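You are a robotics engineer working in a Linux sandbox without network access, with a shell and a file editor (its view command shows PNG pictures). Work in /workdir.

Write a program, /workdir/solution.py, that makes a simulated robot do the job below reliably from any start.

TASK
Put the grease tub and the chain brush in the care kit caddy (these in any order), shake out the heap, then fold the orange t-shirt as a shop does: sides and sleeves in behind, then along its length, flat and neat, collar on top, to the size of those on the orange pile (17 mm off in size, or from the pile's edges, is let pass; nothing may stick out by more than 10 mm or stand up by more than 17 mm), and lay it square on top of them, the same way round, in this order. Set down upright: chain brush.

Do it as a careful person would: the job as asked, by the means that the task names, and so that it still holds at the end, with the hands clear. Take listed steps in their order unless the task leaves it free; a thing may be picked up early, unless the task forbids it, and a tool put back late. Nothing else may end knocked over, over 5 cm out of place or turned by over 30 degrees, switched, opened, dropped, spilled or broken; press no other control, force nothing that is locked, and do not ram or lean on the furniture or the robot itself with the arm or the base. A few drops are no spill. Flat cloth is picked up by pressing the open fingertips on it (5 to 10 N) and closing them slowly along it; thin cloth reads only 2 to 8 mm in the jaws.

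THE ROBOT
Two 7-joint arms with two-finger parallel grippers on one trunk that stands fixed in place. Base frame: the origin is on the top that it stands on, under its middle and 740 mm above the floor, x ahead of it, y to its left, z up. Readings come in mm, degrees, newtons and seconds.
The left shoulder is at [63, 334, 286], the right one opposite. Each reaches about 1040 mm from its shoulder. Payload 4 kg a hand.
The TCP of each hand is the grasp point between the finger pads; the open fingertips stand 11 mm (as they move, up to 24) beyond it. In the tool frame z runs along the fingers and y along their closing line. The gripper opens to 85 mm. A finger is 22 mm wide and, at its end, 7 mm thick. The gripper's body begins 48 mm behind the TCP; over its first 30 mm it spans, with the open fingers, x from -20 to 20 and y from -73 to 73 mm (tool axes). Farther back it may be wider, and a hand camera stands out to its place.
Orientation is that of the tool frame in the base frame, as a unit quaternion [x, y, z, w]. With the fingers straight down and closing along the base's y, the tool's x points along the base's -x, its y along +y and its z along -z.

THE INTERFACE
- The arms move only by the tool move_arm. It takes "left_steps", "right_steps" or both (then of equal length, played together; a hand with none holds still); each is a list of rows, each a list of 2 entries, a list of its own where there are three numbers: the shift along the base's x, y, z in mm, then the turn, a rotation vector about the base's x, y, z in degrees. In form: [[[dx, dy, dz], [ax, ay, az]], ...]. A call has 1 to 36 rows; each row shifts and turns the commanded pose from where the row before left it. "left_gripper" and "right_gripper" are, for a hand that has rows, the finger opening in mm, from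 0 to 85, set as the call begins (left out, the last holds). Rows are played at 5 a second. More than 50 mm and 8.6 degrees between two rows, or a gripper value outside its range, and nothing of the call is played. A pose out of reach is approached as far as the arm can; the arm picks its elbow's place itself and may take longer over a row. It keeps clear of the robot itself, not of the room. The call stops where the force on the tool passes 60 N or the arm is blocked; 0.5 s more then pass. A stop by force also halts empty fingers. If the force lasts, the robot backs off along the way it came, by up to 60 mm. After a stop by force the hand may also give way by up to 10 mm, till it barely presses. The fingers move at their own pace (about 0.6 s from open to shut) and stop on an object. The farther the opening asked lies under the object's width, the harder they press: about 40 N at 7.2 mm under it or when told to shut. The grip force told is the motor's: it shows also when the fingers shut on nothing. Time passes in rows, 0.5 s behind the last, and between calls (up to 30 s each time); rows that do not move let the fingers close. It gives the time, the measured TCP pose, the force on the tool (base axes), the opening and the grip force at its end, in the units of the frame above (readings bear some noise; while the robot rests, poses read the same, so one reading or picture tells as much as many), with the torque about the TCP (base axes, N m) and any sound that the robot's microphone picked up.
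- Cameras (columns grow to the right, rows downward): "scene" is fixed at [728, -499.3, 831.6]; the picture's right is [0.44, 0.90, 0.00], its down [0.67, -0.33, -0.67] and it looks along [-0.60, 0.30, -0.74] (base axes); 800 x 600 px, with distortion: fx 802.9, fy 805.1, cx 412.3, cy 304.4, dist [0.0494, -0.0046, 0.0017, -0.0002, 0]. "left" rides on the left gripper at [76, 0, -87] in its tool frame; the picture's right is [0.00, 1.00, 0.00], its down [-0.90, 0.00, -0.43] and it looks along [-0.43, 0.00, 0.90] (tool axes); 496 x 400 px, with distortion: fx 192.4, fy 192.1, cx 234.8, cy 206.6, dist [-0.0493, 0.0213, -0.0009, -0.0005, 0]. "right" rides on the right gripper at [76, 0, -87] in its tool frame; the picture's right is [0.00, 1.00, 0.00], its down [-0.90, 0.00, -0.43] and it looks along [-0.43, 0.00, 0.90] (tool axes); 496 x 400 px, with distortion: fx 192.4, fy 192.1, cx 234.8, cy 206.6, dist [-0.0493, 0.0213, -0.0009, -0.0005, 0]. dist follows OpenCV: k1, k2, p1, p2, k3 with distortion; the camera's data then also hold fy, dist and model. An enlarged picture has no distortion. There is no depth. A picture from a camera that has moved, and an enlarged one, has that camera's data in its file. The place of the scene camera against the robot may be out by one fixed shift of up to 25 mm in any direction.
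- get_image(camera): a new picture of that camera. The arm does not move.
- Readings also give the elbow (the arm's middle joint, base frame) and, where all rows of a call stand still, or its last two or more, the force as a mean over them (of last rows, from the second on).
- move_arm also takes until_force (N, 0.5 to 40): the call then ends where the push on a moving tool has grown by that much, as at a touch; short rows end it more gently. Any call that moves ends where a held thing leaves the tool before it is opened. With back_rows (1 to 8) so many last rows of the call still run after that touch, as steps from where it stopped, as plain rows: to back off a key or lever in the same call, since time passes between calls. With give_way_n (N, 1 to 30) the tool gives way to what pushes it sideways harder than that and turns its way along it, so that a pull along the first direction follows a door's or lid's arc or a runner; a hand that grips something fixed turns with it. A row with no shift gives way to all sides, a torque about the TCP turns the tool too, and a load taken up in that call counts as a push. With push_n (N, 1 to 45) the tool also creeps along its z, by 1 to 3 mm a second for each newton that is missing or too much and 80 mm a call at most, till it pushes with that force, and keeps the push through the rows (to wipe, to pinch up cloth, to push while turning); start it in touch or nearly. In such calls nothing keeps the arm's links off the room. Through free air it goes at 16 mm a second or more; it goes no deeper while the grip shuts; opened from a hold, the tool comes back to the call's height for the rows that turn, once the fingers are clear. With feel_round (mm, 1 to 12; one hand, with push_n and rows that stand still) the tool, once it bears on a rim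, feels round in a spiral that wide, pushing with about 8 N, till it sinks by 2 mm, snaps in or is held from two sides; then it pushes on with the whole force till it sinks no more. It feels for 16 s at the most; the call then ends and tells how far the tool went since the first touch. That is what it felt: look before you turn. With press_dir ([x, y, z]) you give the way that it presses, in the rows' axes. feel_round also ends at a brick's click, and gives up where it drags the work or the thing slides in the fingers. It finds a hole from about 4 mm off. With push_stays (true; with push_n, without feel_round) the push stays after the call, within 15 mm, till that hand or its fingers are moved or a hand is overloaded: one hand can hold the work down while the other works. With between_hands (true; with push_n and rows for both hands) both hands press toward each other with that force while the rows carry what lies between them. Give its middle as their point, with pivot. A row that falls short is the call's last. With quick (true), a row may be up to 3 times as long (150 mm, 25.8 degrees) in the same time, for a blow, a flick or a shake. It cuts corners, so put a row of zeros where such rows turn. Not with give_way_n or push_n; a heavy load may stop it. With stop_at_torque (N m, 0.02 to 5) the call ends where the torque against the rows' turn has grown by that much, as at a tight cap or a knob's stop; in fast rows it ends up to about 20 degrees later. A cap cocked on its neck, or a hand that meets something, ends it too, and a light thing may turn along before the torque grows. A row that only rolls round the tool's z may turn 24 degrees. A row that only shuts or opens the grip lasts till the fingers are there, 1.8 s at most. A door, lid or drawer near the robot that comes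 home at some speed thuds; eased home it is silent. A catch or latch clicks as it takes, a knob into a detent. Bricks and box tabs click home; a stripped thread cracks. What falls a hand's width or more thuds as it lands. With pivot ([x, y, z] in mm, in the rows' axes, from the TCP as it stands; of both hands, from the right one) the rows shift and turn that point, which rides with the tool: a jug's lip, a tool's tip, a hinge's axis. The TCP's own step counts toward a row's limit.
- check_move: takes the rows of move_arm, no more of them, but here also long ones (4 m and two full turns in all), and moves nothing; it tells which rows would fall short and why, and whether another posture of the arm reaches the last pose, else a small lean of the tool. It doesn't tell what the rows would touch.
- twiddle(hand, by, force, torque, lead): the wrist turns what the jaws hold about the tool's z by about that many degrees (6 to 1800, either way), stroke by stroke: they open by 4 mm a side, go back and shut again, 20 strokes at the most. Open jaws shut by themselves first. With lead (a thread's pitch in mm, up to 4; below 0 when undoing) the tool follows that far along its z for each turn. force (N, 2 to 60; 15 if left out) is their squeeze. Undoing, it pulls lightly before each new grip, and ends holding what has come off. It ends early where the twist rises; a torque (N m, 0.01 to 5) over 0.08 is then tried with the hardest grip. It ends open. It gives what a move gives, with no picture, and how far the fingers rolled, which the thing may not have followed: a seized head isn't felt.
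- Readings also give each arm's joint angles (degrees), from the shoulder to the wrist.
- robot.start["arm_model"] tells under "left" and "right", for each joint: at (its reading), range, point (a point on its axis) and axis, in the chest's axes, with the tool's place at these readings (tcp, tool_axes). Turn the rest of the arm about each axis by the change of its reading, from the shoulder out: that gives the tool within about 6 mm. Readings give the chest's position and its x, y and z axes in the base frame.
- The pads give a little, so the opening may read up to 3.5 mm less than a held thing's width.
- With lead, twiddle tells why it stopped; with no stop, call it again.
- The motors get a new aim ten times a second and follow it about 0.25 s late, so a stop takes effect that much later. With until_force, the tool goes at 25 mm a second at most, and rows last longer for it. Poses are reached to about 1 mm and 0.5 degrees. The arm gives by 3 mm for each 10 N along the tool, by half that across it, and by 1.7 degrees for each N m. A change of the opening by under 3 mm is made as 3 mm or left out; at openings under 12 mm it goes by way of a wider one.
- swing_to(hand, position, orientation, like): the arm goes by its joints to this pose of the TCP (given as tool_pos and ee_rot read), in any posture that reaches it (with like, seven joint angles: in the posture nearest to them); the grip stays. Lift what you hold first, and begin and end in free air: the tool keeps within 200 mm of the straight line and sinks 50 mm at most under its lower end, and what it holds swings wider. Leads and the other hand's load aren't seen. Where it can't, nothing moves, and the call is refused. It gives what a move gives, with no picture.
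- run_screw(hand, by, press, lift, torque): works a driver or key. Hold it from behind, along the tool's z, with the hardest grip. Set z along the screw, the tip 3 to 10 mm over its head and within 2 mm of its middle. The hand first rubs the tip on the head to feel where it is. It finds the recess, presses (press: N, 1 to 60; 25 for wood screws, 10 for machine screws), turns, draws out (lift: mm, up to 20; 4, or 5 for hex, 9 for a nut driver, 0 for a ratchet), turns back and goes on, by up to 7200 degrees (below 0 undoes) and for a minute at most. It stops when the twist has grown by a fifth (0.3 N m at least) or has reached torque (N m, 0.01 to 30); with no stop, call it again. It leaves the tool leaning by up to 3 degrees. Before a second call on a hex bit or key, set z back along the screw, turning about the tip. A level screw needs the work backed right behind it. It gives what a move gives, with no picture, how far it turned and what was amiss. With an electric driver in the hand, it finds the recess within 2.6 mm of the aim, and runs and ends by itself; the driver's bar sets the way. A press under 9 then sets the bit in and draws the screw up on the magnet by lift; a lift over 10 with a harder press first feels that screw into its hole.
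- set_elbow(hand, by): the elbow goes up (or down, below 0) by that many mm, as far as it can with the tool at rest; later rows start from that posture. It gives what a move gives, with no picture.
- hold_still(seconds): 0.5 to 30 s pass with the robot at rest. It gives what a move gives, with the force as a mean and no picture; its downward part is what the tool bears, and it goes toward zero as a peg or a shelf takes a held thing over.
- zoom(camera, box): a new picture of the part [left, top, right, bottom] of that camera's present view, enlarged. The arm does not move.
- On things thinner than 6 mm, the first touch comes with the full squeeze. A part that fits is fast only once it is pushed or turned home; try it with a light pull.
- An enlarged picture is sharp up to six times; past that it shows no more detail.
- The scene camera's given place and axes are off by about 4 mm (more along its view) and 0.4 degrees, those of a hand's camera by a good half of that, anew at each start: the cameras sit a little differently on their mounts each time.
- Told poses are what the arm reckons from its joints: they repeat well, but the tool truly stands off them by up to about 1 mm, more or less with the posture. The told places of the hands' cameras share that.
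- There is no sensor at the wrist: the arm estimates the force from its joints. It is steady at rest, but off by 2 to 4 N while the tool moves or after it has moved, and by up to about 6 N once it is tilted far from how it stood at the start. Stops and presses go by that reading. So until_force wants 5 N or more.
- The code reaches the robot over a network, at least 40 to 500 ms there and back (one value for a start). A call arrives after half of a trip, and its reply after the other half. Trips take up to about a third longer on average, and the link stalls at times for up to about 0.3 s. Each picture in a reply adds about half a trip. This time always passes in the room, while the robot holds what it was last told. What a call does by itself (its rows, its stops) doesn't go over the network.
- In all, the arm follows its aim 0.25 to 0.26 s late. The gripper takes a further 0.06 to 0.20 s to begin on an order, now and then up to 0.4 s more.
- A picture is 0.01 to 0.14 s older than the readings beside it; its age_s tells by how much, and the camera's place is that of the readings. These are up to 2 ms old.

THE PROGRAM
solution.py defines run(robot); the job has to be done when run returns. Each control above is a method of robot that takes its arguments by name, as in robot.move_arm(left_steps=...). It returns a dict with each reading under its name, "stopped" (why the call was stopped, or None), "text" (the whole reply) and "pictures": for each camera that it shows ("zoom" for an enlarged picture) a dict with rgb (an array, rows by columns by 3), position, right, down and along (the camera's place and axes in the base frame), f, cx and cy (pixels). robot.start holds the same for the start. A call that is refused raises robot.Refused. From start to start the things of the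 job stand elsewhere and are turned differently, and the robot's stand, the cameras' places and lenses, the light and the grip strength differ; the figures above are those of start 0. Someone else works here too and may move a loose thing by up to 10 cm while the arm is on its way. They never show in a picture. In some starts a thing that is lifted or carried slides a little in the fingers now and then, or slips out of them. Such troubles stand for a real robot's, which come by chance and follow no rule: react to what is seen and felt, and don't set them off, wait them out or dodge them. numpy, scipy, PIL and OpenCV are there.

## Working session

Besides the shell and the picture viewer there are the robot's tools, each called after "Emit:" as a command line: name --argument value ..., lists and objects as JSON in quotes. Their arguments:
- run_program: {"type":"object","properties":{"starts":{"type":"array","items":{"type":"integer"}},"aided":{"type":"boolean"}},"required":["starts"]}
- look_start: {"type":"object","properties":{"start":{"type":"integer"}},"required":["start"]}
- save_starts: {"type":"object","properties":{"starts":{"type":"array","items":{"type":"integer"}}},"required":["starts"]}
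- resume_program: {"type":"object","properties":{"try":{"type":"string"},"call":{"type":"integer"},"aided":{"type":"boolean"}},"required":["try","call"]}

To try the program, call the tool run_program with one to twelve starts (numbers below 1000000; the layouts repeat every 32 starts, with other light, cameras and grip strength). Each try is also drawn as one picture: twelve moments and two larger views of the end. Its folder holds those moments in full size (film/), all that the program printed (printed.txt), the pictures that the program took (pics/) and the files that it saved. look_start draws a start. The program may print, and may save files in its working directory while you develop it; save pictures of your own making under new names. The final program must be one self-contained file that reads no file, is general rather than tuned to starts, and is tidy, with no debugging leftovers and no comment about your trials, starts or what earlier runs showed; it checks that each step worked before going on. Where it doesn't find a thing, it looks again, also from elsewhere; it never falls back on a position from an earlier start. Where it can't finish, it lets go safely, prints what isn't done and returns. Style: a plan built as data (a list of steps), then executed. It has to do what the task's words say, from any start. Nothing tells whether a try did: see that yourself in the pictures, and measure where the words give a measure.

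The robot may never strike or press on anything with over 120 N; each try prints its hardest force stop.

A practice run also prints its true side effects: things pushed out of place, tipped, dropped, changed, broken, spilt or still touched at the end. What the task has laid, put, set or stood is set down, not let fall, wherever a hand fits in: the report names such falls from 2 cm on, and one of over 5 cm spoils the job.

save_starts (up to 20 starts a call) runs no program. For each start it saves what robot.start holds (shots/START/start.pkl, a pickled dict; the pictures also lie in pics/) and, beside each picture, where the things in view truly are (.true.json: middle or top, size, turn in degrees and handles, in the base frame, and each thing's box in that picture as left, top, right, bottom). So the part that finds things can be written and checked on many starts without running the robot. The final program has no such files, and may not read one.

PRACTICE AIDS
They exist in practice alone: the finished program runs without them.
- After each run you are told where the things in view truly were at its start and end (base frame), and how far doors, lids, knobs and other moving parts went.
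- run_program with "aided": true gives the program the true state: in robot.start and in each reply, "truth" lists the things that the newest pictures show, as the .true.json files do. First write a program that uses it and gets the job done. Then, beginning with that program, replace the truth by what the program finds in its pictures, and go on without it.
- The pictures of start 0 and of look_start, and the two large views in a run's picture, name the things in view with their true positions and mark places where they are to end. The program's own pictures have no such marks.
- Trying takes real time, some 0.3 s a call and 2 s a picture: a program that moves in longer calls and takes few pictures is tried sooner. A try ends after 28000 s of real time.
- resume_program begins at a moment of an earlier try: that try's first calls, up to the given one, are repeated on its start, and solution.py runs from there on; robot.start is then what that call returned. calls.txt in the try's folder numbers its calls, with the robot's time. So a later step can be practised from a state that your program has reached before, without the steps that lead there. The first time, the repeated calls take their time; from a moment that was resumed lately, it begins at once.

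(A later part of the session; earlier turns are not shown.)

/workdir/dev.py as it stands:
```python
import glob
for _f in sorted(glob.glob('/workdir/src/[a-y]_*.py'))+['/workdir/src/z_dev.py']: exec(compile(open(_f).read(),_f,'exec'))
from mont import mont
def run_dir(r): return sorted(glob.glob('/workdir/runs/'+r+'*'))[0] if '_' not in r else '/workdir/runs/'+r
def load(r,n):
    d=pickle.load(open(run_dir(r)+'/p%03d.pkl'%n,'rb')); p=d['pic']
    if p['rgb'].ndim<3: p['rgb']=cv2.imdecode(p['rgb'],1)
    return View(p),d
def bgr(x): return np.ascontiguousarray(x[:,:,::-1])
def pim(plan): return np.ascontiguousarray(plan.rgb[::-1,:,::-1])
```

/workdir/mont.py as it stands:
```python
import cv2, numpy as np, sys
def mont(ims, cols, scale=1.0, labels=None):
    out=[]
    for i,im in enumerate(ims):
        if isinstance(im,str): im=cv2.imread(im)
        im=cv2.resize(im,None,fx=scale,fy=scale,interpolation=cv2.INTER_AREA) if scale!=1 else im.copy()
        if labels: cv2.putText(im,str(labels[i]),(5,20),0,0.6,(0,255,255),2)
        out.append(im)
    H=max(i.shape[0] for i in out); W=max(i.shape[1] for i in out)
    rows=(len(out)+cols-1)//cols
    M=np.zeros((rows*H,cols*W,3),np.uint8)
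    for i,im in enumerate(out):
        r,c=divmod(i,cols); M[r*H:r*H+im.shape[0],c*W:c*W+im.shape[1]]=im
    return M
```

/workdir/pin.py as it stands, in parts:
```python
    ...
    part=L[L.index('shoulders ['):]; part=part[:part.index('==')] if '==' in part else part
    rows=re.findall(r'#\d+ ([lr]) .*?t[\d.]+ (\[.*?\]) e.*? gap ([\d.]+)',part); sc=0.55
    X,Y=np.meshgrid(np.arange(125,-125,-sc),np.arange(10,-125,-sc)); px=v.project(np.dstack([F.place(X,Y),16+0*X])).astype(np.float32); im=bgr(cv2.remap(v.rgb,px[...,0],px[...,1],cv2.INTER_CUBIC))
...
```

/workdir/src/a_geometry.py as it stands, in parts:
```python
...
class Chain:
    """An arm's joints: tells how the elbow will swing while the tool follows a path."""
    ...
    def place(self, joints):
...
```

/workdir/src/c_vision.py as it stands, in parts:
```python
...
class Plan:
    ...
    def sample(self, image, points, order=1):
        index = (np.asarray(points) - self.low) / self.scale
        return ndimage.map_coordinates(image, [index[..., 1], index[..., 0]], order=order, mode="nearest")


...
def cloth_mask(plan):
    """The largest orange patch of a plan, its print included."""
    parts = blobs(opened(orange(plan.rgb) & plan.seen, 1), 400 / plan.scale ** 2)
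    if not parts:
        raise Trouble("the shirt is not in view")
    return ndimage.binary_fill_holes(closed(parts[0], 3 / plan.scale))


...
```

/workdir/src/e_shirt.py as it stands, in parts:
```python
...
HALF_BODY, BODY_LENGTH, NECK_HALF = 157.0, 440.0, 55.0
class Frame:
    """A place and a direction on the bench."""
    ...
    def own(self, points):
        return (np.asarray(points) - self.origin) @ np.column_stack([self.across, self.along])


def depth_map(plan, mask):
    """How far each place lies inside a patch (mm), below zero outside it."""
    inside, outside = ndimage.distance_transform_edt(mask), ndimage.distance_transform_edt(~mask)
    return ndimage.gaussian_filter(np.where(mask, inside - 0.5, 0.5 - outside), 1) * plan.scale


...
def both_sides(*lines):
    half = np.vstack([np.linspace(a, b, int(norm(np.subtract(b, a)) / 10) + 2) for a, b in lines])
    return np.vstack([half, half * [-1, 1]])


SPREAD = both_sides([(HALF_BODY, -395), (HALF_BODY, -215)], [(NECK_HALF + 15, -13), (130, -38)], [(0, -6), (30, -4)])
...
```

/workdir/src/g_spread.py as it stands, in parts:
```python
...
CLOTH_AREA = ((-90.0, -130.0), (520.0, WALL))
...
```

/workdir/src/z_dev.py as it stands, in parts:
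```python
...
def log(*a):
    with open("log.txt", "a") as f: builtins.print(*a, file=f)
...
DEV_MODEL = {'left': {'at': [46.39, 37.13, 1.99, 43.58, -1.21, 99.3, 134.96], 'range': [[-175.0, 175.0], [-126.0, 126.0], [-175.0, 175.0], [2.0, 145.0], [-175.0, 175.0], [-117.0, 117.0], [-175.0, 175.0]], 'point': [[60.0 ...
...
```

View /workdir/v/a.png

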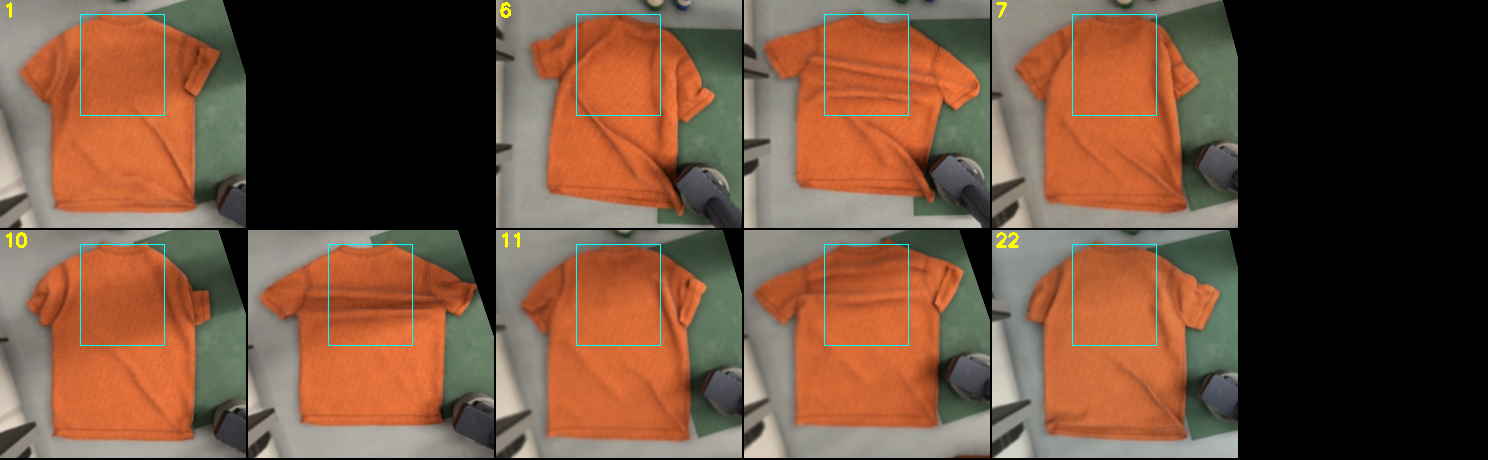

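```bash
cd /workdir && python3 st.py 054 0.95 cdef 12 21 23 >/dev/null; grep -a "^pat" runs/054_start{12,21,23}/log.txt | sed 's/runs.054_//; s/log.txt://; s/\.//g' | paste -s
```

```text
start12/pat [  -6 -104] 460	start12/pat [ -38 -121] 430	start12/pat [ 29 -95] 420	start12/pat [-62 -36] 420	start12/pat [ 43 -33] 400	start12/pat [  19 -130] 380	start12/pat [ -39 -157] 380	start21/pat [-63 -44] 460	start21/pat [  31 -108] 430	start21/pat [-29 -32] 420	start21/pat [  -4 -117] 410	start21/pat [  67 -105] 390	start21/pat [  14 -204] 390	start21/pat [ -40 -112] 350	start23/pat [  24 -168] 480	start23/pat [  60 -170] 470	start23/pat [  43 -137] 470	start23/pat [ -10 -180] 450	start23/pat [  19 -212] 440	start23/pat [-45 -38] 430	start23/pat [  77 -125] 400
```

View /workdir/v/a.png

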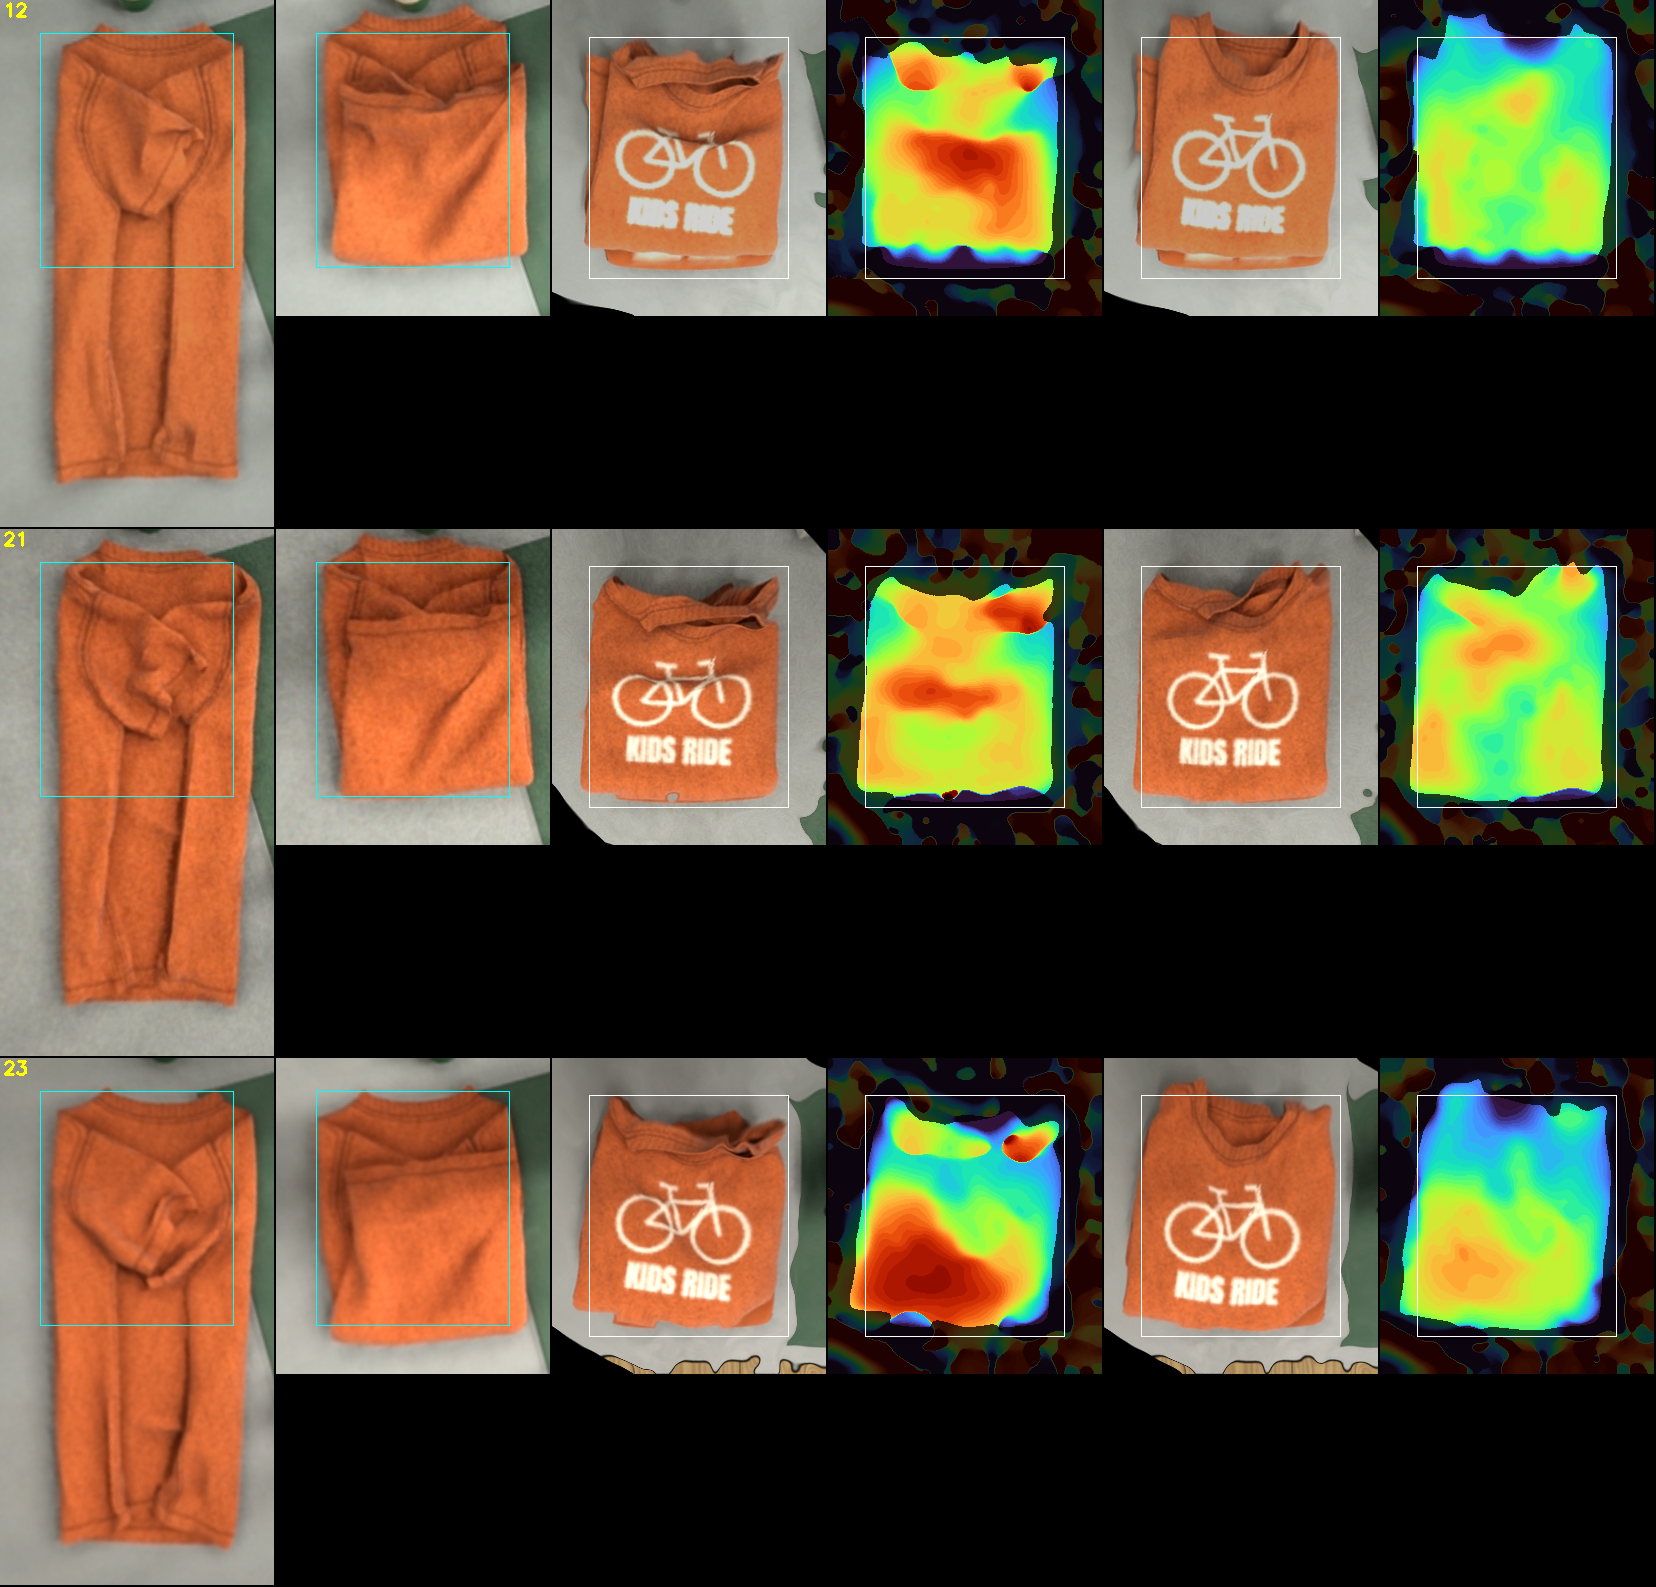

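```bash
cd /workdir && python3 - <<'E'
from dev import *
import re
c=Chain('left',DEV_MODEL['left'])
for q in ([20,37,-34,139,-49,21,63],[14,26,-10,139,22,18,17]):
    t,_,P,A=c.place(np.array(q,float)); print(t.round(),P[[2,3,4,5]].round().tolist(),A[3].round(2))
# nearest approach of the elbow to the wall in all logs
R=[]
for f in glob.glob('runs/0[345]*/log.txt'):
    for l in open(f,errors='ignore'):
        m=re.match(r'#(\d+) ([lr]) .* q ([-\d ]+)',l)
        if m:
            q=np.array(m[3].split(),float)
            if len(q)==7 and m[2]=='l' and q[0]<45:
                P=c.place(q)[2]; R.append((round(P[3][1]),P[3].round().tolist(),f[5:-8],m[1]))
R.sort(reverse=True); print(R[:12])
E
grep -al "upper arm\|forearm" runs/*/log.txt | head -20 | tr '\n' ' '; for s in 12 21 23 15 19; do echo; echo -n "$s: "; sed -n '/^shoulders/,/^hangs/p' runs/054_start$s/log.txt | grep -a " gap " | grep -av swing | awk '{for(i=1;i<=NF;i++) if($i=="gap" && $(i+1)<20) printf "%s%s ",$2,$(i+1)}'; done
```

```text
[37. 83. 63.] [[-81.0, 340.0, 454.0], [33.0, 387.0, 624.0], [61.0, 310.0, 433.0], [76.0, 274.0, 334.0]] [ 0.05  0.94 -0.34]
[ 39. 388.  30.] [[-118.0, 333.0, 475.0], [-37.0, 375.0, 665.0], [23.0, 375.0, 465.0], [52.0, 379.0, 363.0]] [-0.37  0.92 -0.08]
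[(387, [33.0, 387.0, 624.0], '054_start10', '83'), (385, [-5.0, 385.0, 648.0], '043_start9', '102'), (379, [-1.0, 379.0, 647.0], '054_start21', '95'), (375, [1.0, 375.0, 647.0], '054_start21', '94'), (375, [-37.0, 375.0, 665.0], '054_start11', '96'), (372, [23.0, 372.0, 635.0], '053_start13', '96'), (372, [23.0, 372.0, 635.0], '053_start13', '95'), (369, [25.0, 369.0, 635.0], '054_start21', '104'), (369, [25.0, 369.0, 635.0], '054_start21', '103'), (367, [45.0, 367.0, 622.0], '054_start19', '105'), (365, [37.0, 365.0, 628.0], '054_start11', '91'), (363, [47.0, 363.0, 622.0], '054_start19', '106')]
runs/013_start18/log.txt runs/018_start0/log.txt runs/030_start0/log.txt runs/030_start1/log.txt runs/030_start11/log.txt runs/030_start13/log.txt runs/030_start16/log.txt runs/030_start3/log.txt runs/030_start8/log.txt runs/031_start1/log.txt runs/043_start9/log.txt runs/054_start10/log.txt runs/054_start11/log.txt 
12: l15.6 r13.7 l8.4 r7.2 l8.0 r6.8 
21: l18.9 r15.0 l7.3 r8.8 l6.6 r8.0 
23: l16.8 r16.0 l7.6 r8.0 l7.6 r7.6 
15: l13.9 r15.6 l5.1 r5.4 l2.0 r5.1 
19: l14.1 r12.3 l6.4 r4.8 l5.9 r4.8 
```

View /workdir/start0/pics/000_scene.png

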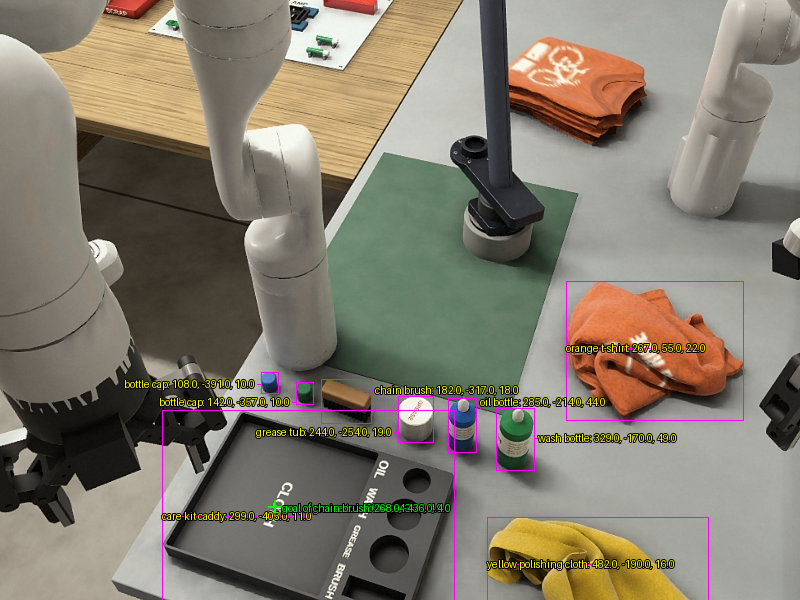

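```bash
cd /workdir && cat > gaps.py <<'E'
import re,glob,sys,numpy as np,collections
R=collections.defaultdict(list)
for f in sorted(sum([glob.glob('runs/%s_*/log.txt'%r) for r in sys.argv[1:]],[])):
    step='';last={}
    for l in open(f,errors='ignore'):
        if l.startswith('=='): step=l[3:l.index(' call')]
        m=re.match(r'#(\d+) ([lr]) .*?t[\d.]+ (\[.*?\]) e.*? F (\[.*?\]) gap ([-\d.]+)',l)
        if m:
            q=eval(m[3]); g=float(m[5]); h=m[2]
            if last.get(h,0)>25 and g<13 and q[2]<20 and not step.startswith('put'):
                a=np.radians(q[3]); R[step[:24],h].append((g,int(-q[4]*np.sin(a)+q[5]*np.cos(a)),int(q[4]*np.cos(a)+q[5]*np.sin(a)),f[5:-8].replace('_start','-')))
            last[h]=g
for k,v in R.items():
    g=np.array([x[0] for x in v]); print(k,len(v),np.percentile(g,[0,10,50,90,100]).round(1),'cant',np.percentile([x[1] for x in v],[5,50,95]).round(),[x for x in v if x[0]<1.8][:7])
E
python3 gaps.py 030 048 053 054 | tr -d "'" 
```

```text
(open the heap, l) 36 [3.9 3.9 4.3 4.8 5.9] cant [0. 0. 0.] []
(open the heap, r) 36 [1.5 2.3 3.2 4.4 6.3] cant [-0.  0. 11.] [(1.5, 13, 19, 030-17), (1.5, 14, 19, 054-5)]
(shake the shirt by its s, l) 34 [3.2 3.3 3.9 4.4 4.5] cant [0. 0. 0.] []
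(shake the shirt by its h, l) 27 [1.5 1.5 2.  2.4 2.8] cant [0. 0. 0.] [(1.5, 0, -3, 030-17), (1.5, 0, 0, 030-2), (1.5, 0, 0, 030-4), (1.6, 0, -4, 053-14), (1.5, 0, -3, 053-16), (1.5, 0, -3, 053-2), (1.7, 0, -2, 053-3)]
(shake the shirt by its h, r) 27 [1.5 1.5 2.  2.5 3.6] cant [0. 0. 0.] [(1.5, 0, 0, 030-17), (1.5, 0, 0, 030-2), (1.5, 0, 0, 030-4), (1.5, 0, 0, 053-0), (1.5, 0, 0, 053-16), (1.5, 0, 0, 053-2), (1.5, 0, 0, 053-4)]
(fold the first side in, l) 22 [1.8 1.9 2.3 2.5 2.9] cant [-19. -12.   5.] []
(fold the first side in, r) 21 [0.7 1.5 2.3 3.9 4.5] cant [-13.  -8.   0.] [(1.5, -11, 7, 053-0), (1.5, -8, 16, 053-2), (1.2, -16, 9, 053-3), (0.7, -5, 23, 054-21)]
(fold the second side in, l) 21 [1.1 1.9 2.4 3.6 4.4] cant [-1.  3. 12.] [(1.5, 9, -8, 030-2), (1.1, 12, -4, 053-8)]
(fold the second side in, r) 21 [1.7 2.1 2.4 3.3 4.1] cant [ 0.  0. 11.] [(1.7, 11, -6, 030-9)]
(fold the shirt along its, l) 22 [0.9 1.5 2.1 2.7 3.2] cant [ 9. 14. 21.] [(1.5, 11, -6, 030-2), (1.6, 15, -8, 053-1), (1.6, 15, -10, 053-14), (1.2, 20, -12, 053-16), (1.5, 14, -9, 053-2), (0.9, 17, -4, 053-3), (1.5, 18, -1, 053-8)]
(fold the shirt along its, r) 21 [1.5 1.9 2.3 2.9 3.5] cant [-1.  0.  2.] [(1.5, 2, -7, 030-2)]
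(lay the shirt on the pil, l) 4 [4.8 5.4 6.9 7.2 7.3] cant [0. 0. 0.] []
(, l) 1 [5.9 5.9 5.9 5.9 5.9] cant [0. 0. 0.] []
(, r) 1 [5.3 5.3 5.3 5.3 5.3] cant [0. 0. 0.] []
(stretch the sleeves, l) 11 [2.  2.1 2.4 4.1 4.1] cant [0. 0. 6.] []
(stretch the sleeves, r) 11 [ 1.6  2.   3.1  4.8 11.3] cant [-15. -10.  -7.] [(1.6, -9, 15, 054-22)]
(lift the folded shirt, r) 1 [12.3 12.3 12.3 12.3 12.3] cant [0. 0. 0.] []
```

```bash
cd /workdir && for s in 6 7 22 1 10 11; do echo -n "$s: "; ls runs/054_start$s/film | tr '\n' ' ' | cut -c1-200; grep -a -A14 "== lay the shirt face" runs/054_start$s/log.txt | grep -a "^#[0-9]* l" | sed 's/ r *[0-9]* t/ t/' | awk '{printf "%s ",$4}'; echo; done; sed -n '/== lay the shirt face/,/^frame/p' runs/054_start6/log.txt | sed 's/ r *[0-9]* t/ t/' | cut -c1-150
```

```text
6: 00_0s.png 01_17s.png 02_36s.png 03_49s.png 04_60s.png 05_81s.png 06_98s.png 07_121s.png 08_140s.png 09_160s.png 10_190s.png 11_207s.png 
t151.3 t153.8 t158.4 t160.0 t165.4 
7: 00_0s.png 01_17s.png 02_36s.png 03_49s.png 04_61s.png 05_73s.png 06_94s.png 07_107s.png 08_125s.png 09_139s.png 10_169s.png 11_185s.png 
t151.4 t154.0 t158.6 t160.1 t164.8 
22: 00_0s.png 01_16s.png 02_28s.png 03_48s.png 04_63s.png 05_74s.png 06_95s.png 07_110s.png 08_126s.png 09_141s.png 10_162s.png 11_176s.png 
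t145.5 t147.8 t152.3 t153.6 t158.2 
1: 00_0s.png 01_14s.png 02_32s.png 03_44s.png 04_55s.png 05_76s.png 06_90s.png 07_113s.png 08_126s.png 09_141s.png 10_168s.png 11_178s.png 
t154.1 t157.3 t162.4 t163.9 t168.3 
10: 00_0s.png 01_16s.png 02_34s.png 03_45s.png 04_58s.png 05_72s.png 06_92s.png 07_107s.png 08_123s.png 09_142s.png 10_171s.png 11_191s.png 
t141.8 t144.2 t149.7 t151.2 t155.3 
11: 00_0s.png 01_26s.png 02_38s.png 03_58s.png 04_70s.png 05_91s.png 06_102s.png 07_125s.png 08_143s.png 09_172s.png 10_194s.png 11_225s.png 
t154.1 t156.7 t161.3 t162.8 t167.6 
== lay the shirt face down call 64 pic 15
#65 l 19 t151.3 [363, 280, 470, -107, 13, 0] e0.3 F [-1, 0, 0] gap 2.1  sw-21 q 57 28 34 38 -19 103 116 
#65 r 19 t151.3 [278, 1, 469, 73, 0, 4] e1.4 F [-2, 3, -2] gap 2.4  sw15 q 15 -17 -14 85 -5 108 -3 
#66 l  8 t153.8 [421, 263, 425, -107, 18, 0] e0.6 F [-1, 0, 0] gap 2.1  sw-20 q 60 30 32 45 -18 89 115 
#66 r  8 t153.8 [334, -16, 423, 73, 0, 0] e2.0 F [-1, 3, 0] gap 2.4  sw6 q 14 -16 -6 94 -1 102 6 
#67 l 18 t158.4 [17, 387, 6, -107, -9, 10] e1.2 F [-2, -2, 2] gap 2.1  sw-13 q 52 33 26 141 -11 14 134 
#67 r 18 t158.4 [-69, 108, 5, 73, 0, 0] e1.4 F [1, 4, 1] gap 2.4  sw-24 q 72 47 -32 103 37 40 -98 
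#68 l  2 t160.0 [17, 387, 7, -107, -9, 10] e1.4 F [-2, -1, 4] gap 39.9  sw-13 q 52 33 26 141 -11 14 134 
#68 r  2 t160.0 [-69, 108, 5, 73, 0, 0] e1.2 F [2, 3, 1] gap 40.5  sw-24 q 72 47 -32 103 37 40 -98 
#69 l 18 t165.4 [173, 196, 408, -90, 0, 0] e1.0 F [-2, 1, 0] gap 39.9  sw-6 q 83 8 31 75 -4 97 82 
#69 r 18 t165.4 [449, -39, 260, 20, 0, 0] e1.6 F [0, 3, 0] gap 40.5  sw0 q 0 -8 3 119 0 69 -21 
#70 pic 16 left  [[-52, 54, 36], [-21, 334, 9], [298, 371, 3], [206, -12, 5], [363, 145, 2]] open 0.82 top 37.0
#71 pic 17 left zoom [[-52, 54, 36], [-21, 334, 9], [298, 371, 3], [206, -12, 5], [363, 145, 2]] open 0.82 top 37.0
frame [375. 189.] 1.5 misfit [ 4.4 25.5 32.2]
```

```bash
cd /workdir && cat > lays.py <<'E'
from dev import *
import re,sys
for f in sorted(sum([glob.glob('runs/%s_*/log.txt'%r) for r in sys.argv[1:]],[])):
    L=open(f,errors='ignore').read()
    if '\nframe [' not in L: continue
    P=L[L.index('== lay the shirt face'):L.index('\nframe [')+60]
    h={m[0]:eval(m[1]) for m in re.findall(r'#\d+ ([lr]) .*?t[\d.]+ (\[.*?\]) e',P) if eval(m[1])[2]<14}
    C=np.array(eval(re.findall(r'pic \d+ left zoom (\[\[.*?\]\])',P)[0])); F=Frame((np.array(h['l'][:2])+h['r'][:2])/2,-17)
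    print(f[5:-8].replace('_start','-').ljust(7),str(np.c_[F.own(C[:,:2]),C[:,2]].round().astype(int).tolist()).replace(' ',''),re.findall(r'frame \[.*?\] (\S+)',P)[0])
E
python3 lays.py 053 054; python3 - <<'E'
import cv2
cv2.imwrite('/workdir/v/a.png',cv2.imread('/workdir/runs/054_start6/film/09_160s.png'))
E
```

```text
053-0   [[-149,-2,9],[163,-14,13],[202,277,9],[-202,294,10],[21,410,4]] -16.9
053-1   [[-147,1,12],[156,-6,9],[234,311,5],[-202,303,5],[29,399,3]] -14.9
053-13  [[-147,-18,17],[143,-11,14],[219,260,5],[-210,276,6],[7,397,2]] -17.7
053-14  [[-158,6,9],[146,0,10],[208,317,7],[-175,254,3],[-20,400,3]] -19.4
053-16  [[-153,1,11],[152,-7,4],[225,328,12],[-167,341,23],[14,401,9]] -16.1
053-18  [[-149,1,16],[157,8,4],[225,298,7],[-148,349,20],[12,411,8]] -16.2
053-2   [[-147,2,16],[149,-4,7],[230,310,8],[-139,348,21],[15,411,2]] -16.3
053-20  [[-133,-13,11],[151,-5,8],[225,301,8],[-148,337,16],[25,411,2]] -18.3
053-3   [[-155,-13,8],[149,-8,4],[149,295,1],[-235,311,5],[6,406,6]] -16.0
053-4   [[-150,1,14],[162,1,7],[223,313,6],[-124,353,20],[15,415,10]] -14.4
053-8   [[-133,-15,14],[182,-6,10],[216,320,10],[-159,324,28],[4,421,2]] -19.2
053-9   [[-151,2,15],[155,-2,5],[201,322,31],[-196,291,7],[21,415,3]] -10.6
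054-1   [[-155,5,8],[160,2,7],[217,298,7],[-169,350,23],[4,421,8]] -17.1
054-10  [[-155,-6,14],[159,-1,6],[190,288,8],[-191,293,3],[-8,417,2]] -17.9
054-11  [[-140,-12,10],[172,-6,7],[226,293,9],[-154,336,28],[12,411,12]] -16.9
054-12  [[-156,3,16],[150,-5,4],[232,314,4],[-121,347,19],[17,414,2]] -15.7
054-15  [[-150,3,16],[163,4,7],[220,304,6],[-204,300,6],[13,421,9]] -8.7
054-19  [[-154,-1,15],[146,-7,11],[213,267,5],[-136,348,19],[16,409,4]] -15.3
054-21  [[-153,7,14],[153,-2,5],[225,293,7],[-144,344,24],[19,412,7]] -15.8
054-22  [[-149,0,14],[148,-10,13],[211,252,6],[-193,326,4],[32,407,2]] -13.4
054-23  [[-158,2,10],[148,24,12],[242,296,1],[-211,301,5],[14,407,7]] -16.5
054-6   [[-193,32,36],[84,-21,9],[213,274,3],[-180,298,5],[16,402,2]] 1.5
054-7   [[-151,4,16],[155,5,4],[228,298,7],[-166,287,3],[12,417,3]] -14.9
```

View /workdir/v/a.png

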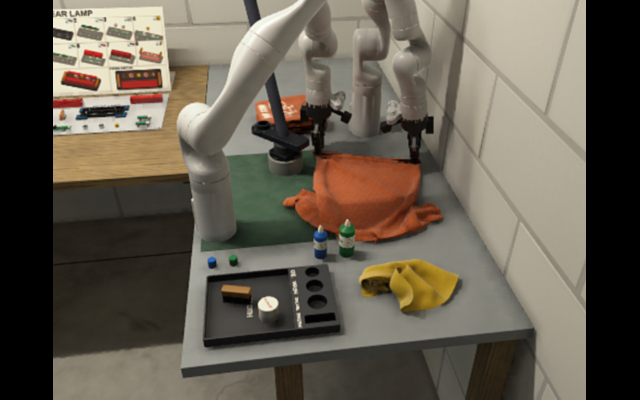

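```bash
cd /workdir && cat > fits.py <<'E'
from dev import *
import re,sys,os
if not os.path.exists('lays.pkl') or sys.argv[1:]:
  D=[]
  for f in sorted(sum([glob.glob('runs/%s_*/log.txt'%r) for r in sys.argv[1:]],[])):
    L=open(f,errors='ignore').read()
    if '\nframe [' not in L or '054_start6' in f: continue
    P=L[L.index('== lay the shirt face'):L.index('\nframe [')+60]
    h={m[0]:eval(m[1]) for m in re.findall(r'#\d+ ([lr]) .*?t[\d.]+ (\[.*?\]) e',P) if eval(m[1])[2]<14}
    n,C=re.findall(r'pic (\d+) left zoom (\[\[.*?\]\])',P)[0]; C=np.array(eval(C))
    plan=load(f[5:-8],int(n))[0].plan(np.add(CLOTH_AREA[0],[-60,0]),CLOTH_AREA[1],6)
    D.append((f[5:-8],(np.array(h['l'][:2])+h['r'][:2])/2,C,plan.rgb,cloth_mask(plan)))
  pickle.dump(D,open('lays.pkl','wb'))
D=pickle.load(open('lays.pkl','rb'))
class P_(Plan):
    def __init__(s): s.low=np.add(CLOTH_AREA[0],[-60,0]); s.scale=1.
def fit(depth,outline,G,w):
    pl=P_()
    def res(p):
        F=Frame(p[:2],p[2]); return np.r_[pl.sample(depth,F.place(*outline.T))]
    p=[*G.origin,G.angle]
    for sc in w:
        p=least_squares(res,p,loss='cauchy',f_scale=sc,x_scale=[1,1,.3],diff_step=1e-3).x
    return Frame(p[:2],p[2])
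O={'old':SPREAD,
 'low':both_sides([(HALF_BODY,-400),(HALF_BODY,-290)],[(NECK_HALF+15,-13),(130,-38)],[(0,-6),(30,-4)]),
 'low2':both_sides([(HALF_BODY,-400),(HALF_BODY,-300)],[(NECK_HALF+10,-11),(110,-29)],[(NECK_HALF+12,-12),(105,-27)],[(0,-6),(30,-4)]),
 'low3':both_sides([(HALF_BODY,-400),(HALF_BODY,-260)],[(NECK_HALF+10,-11),(110,-29)],[(0,-6),(30,-4)])}
for k in list(O)+['prior']:
    E=[]
    for r,mid,C,rgb,mask in D:
        G=Frame(Frame(mid,-17).place(13,417),-15.5)
        F=G if k=='prior' else fit(depth_map(P_(),mask),O[k],G,(15,4) if k=='old' else (6,3))
        c=F.own(C[:,:2]); E.append([c[4,0],c[4,1],(c[0,0]+c[1,0])/2])
    E=np.array(E); print(k,'neck x',E[:,0].round().astype(int).tolist(),'sd',E.std(0).round(1),'mean',E.mean(0).round(1))
E
python3 fits.py 053 054
```

```text
old neck x [9, 3, 14, -8, -7, -1, -1, 6, -5, -2, -3, 3, -1, 1, -1, 2, -43, 0, 5, 2, 3, -10] sd [10.4  3.3  6.9] mean [-1.5 -5.2 -4.2]
low neck x [4, -3, 15, -7, -1, -1, 0, 7, -5, -9, -4, 2, 0, -3, 3, 1, -60, 3, 6, 11, -6, -11] sd [13.9  3.4  7.4] mean [-2.7 -5.4 -4. ]
low2 neck x [3, -5, 14, -6, -4, 0, 0, 4, -2, -16, -3, -30, -1, -3, 6, -1, -58, 3, -1, 7, -12, -11] sd [14.4  3.9  7.4] mean [-5.3 -5.  -3.6]
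low3 neck x [8, 1, 11, -5, -2, 4, 0, 7, -3, -4, -3, 3, 0, 1, 1, 2, -46, 1, 10, 7, 6, -7] sd [10.9  3.3  7.1] mean [-0.4 -5.4 -4.5]
prior neck x [8, 17, -6, -33, 2, -1, 3, 12, -7, 2, -9, 8, -9, -21, -1, 4, -1, 4, 6, 20, 2, -1] sd [11.2  6.8  6.9] mean [-0.  -6.3  0.9]
```

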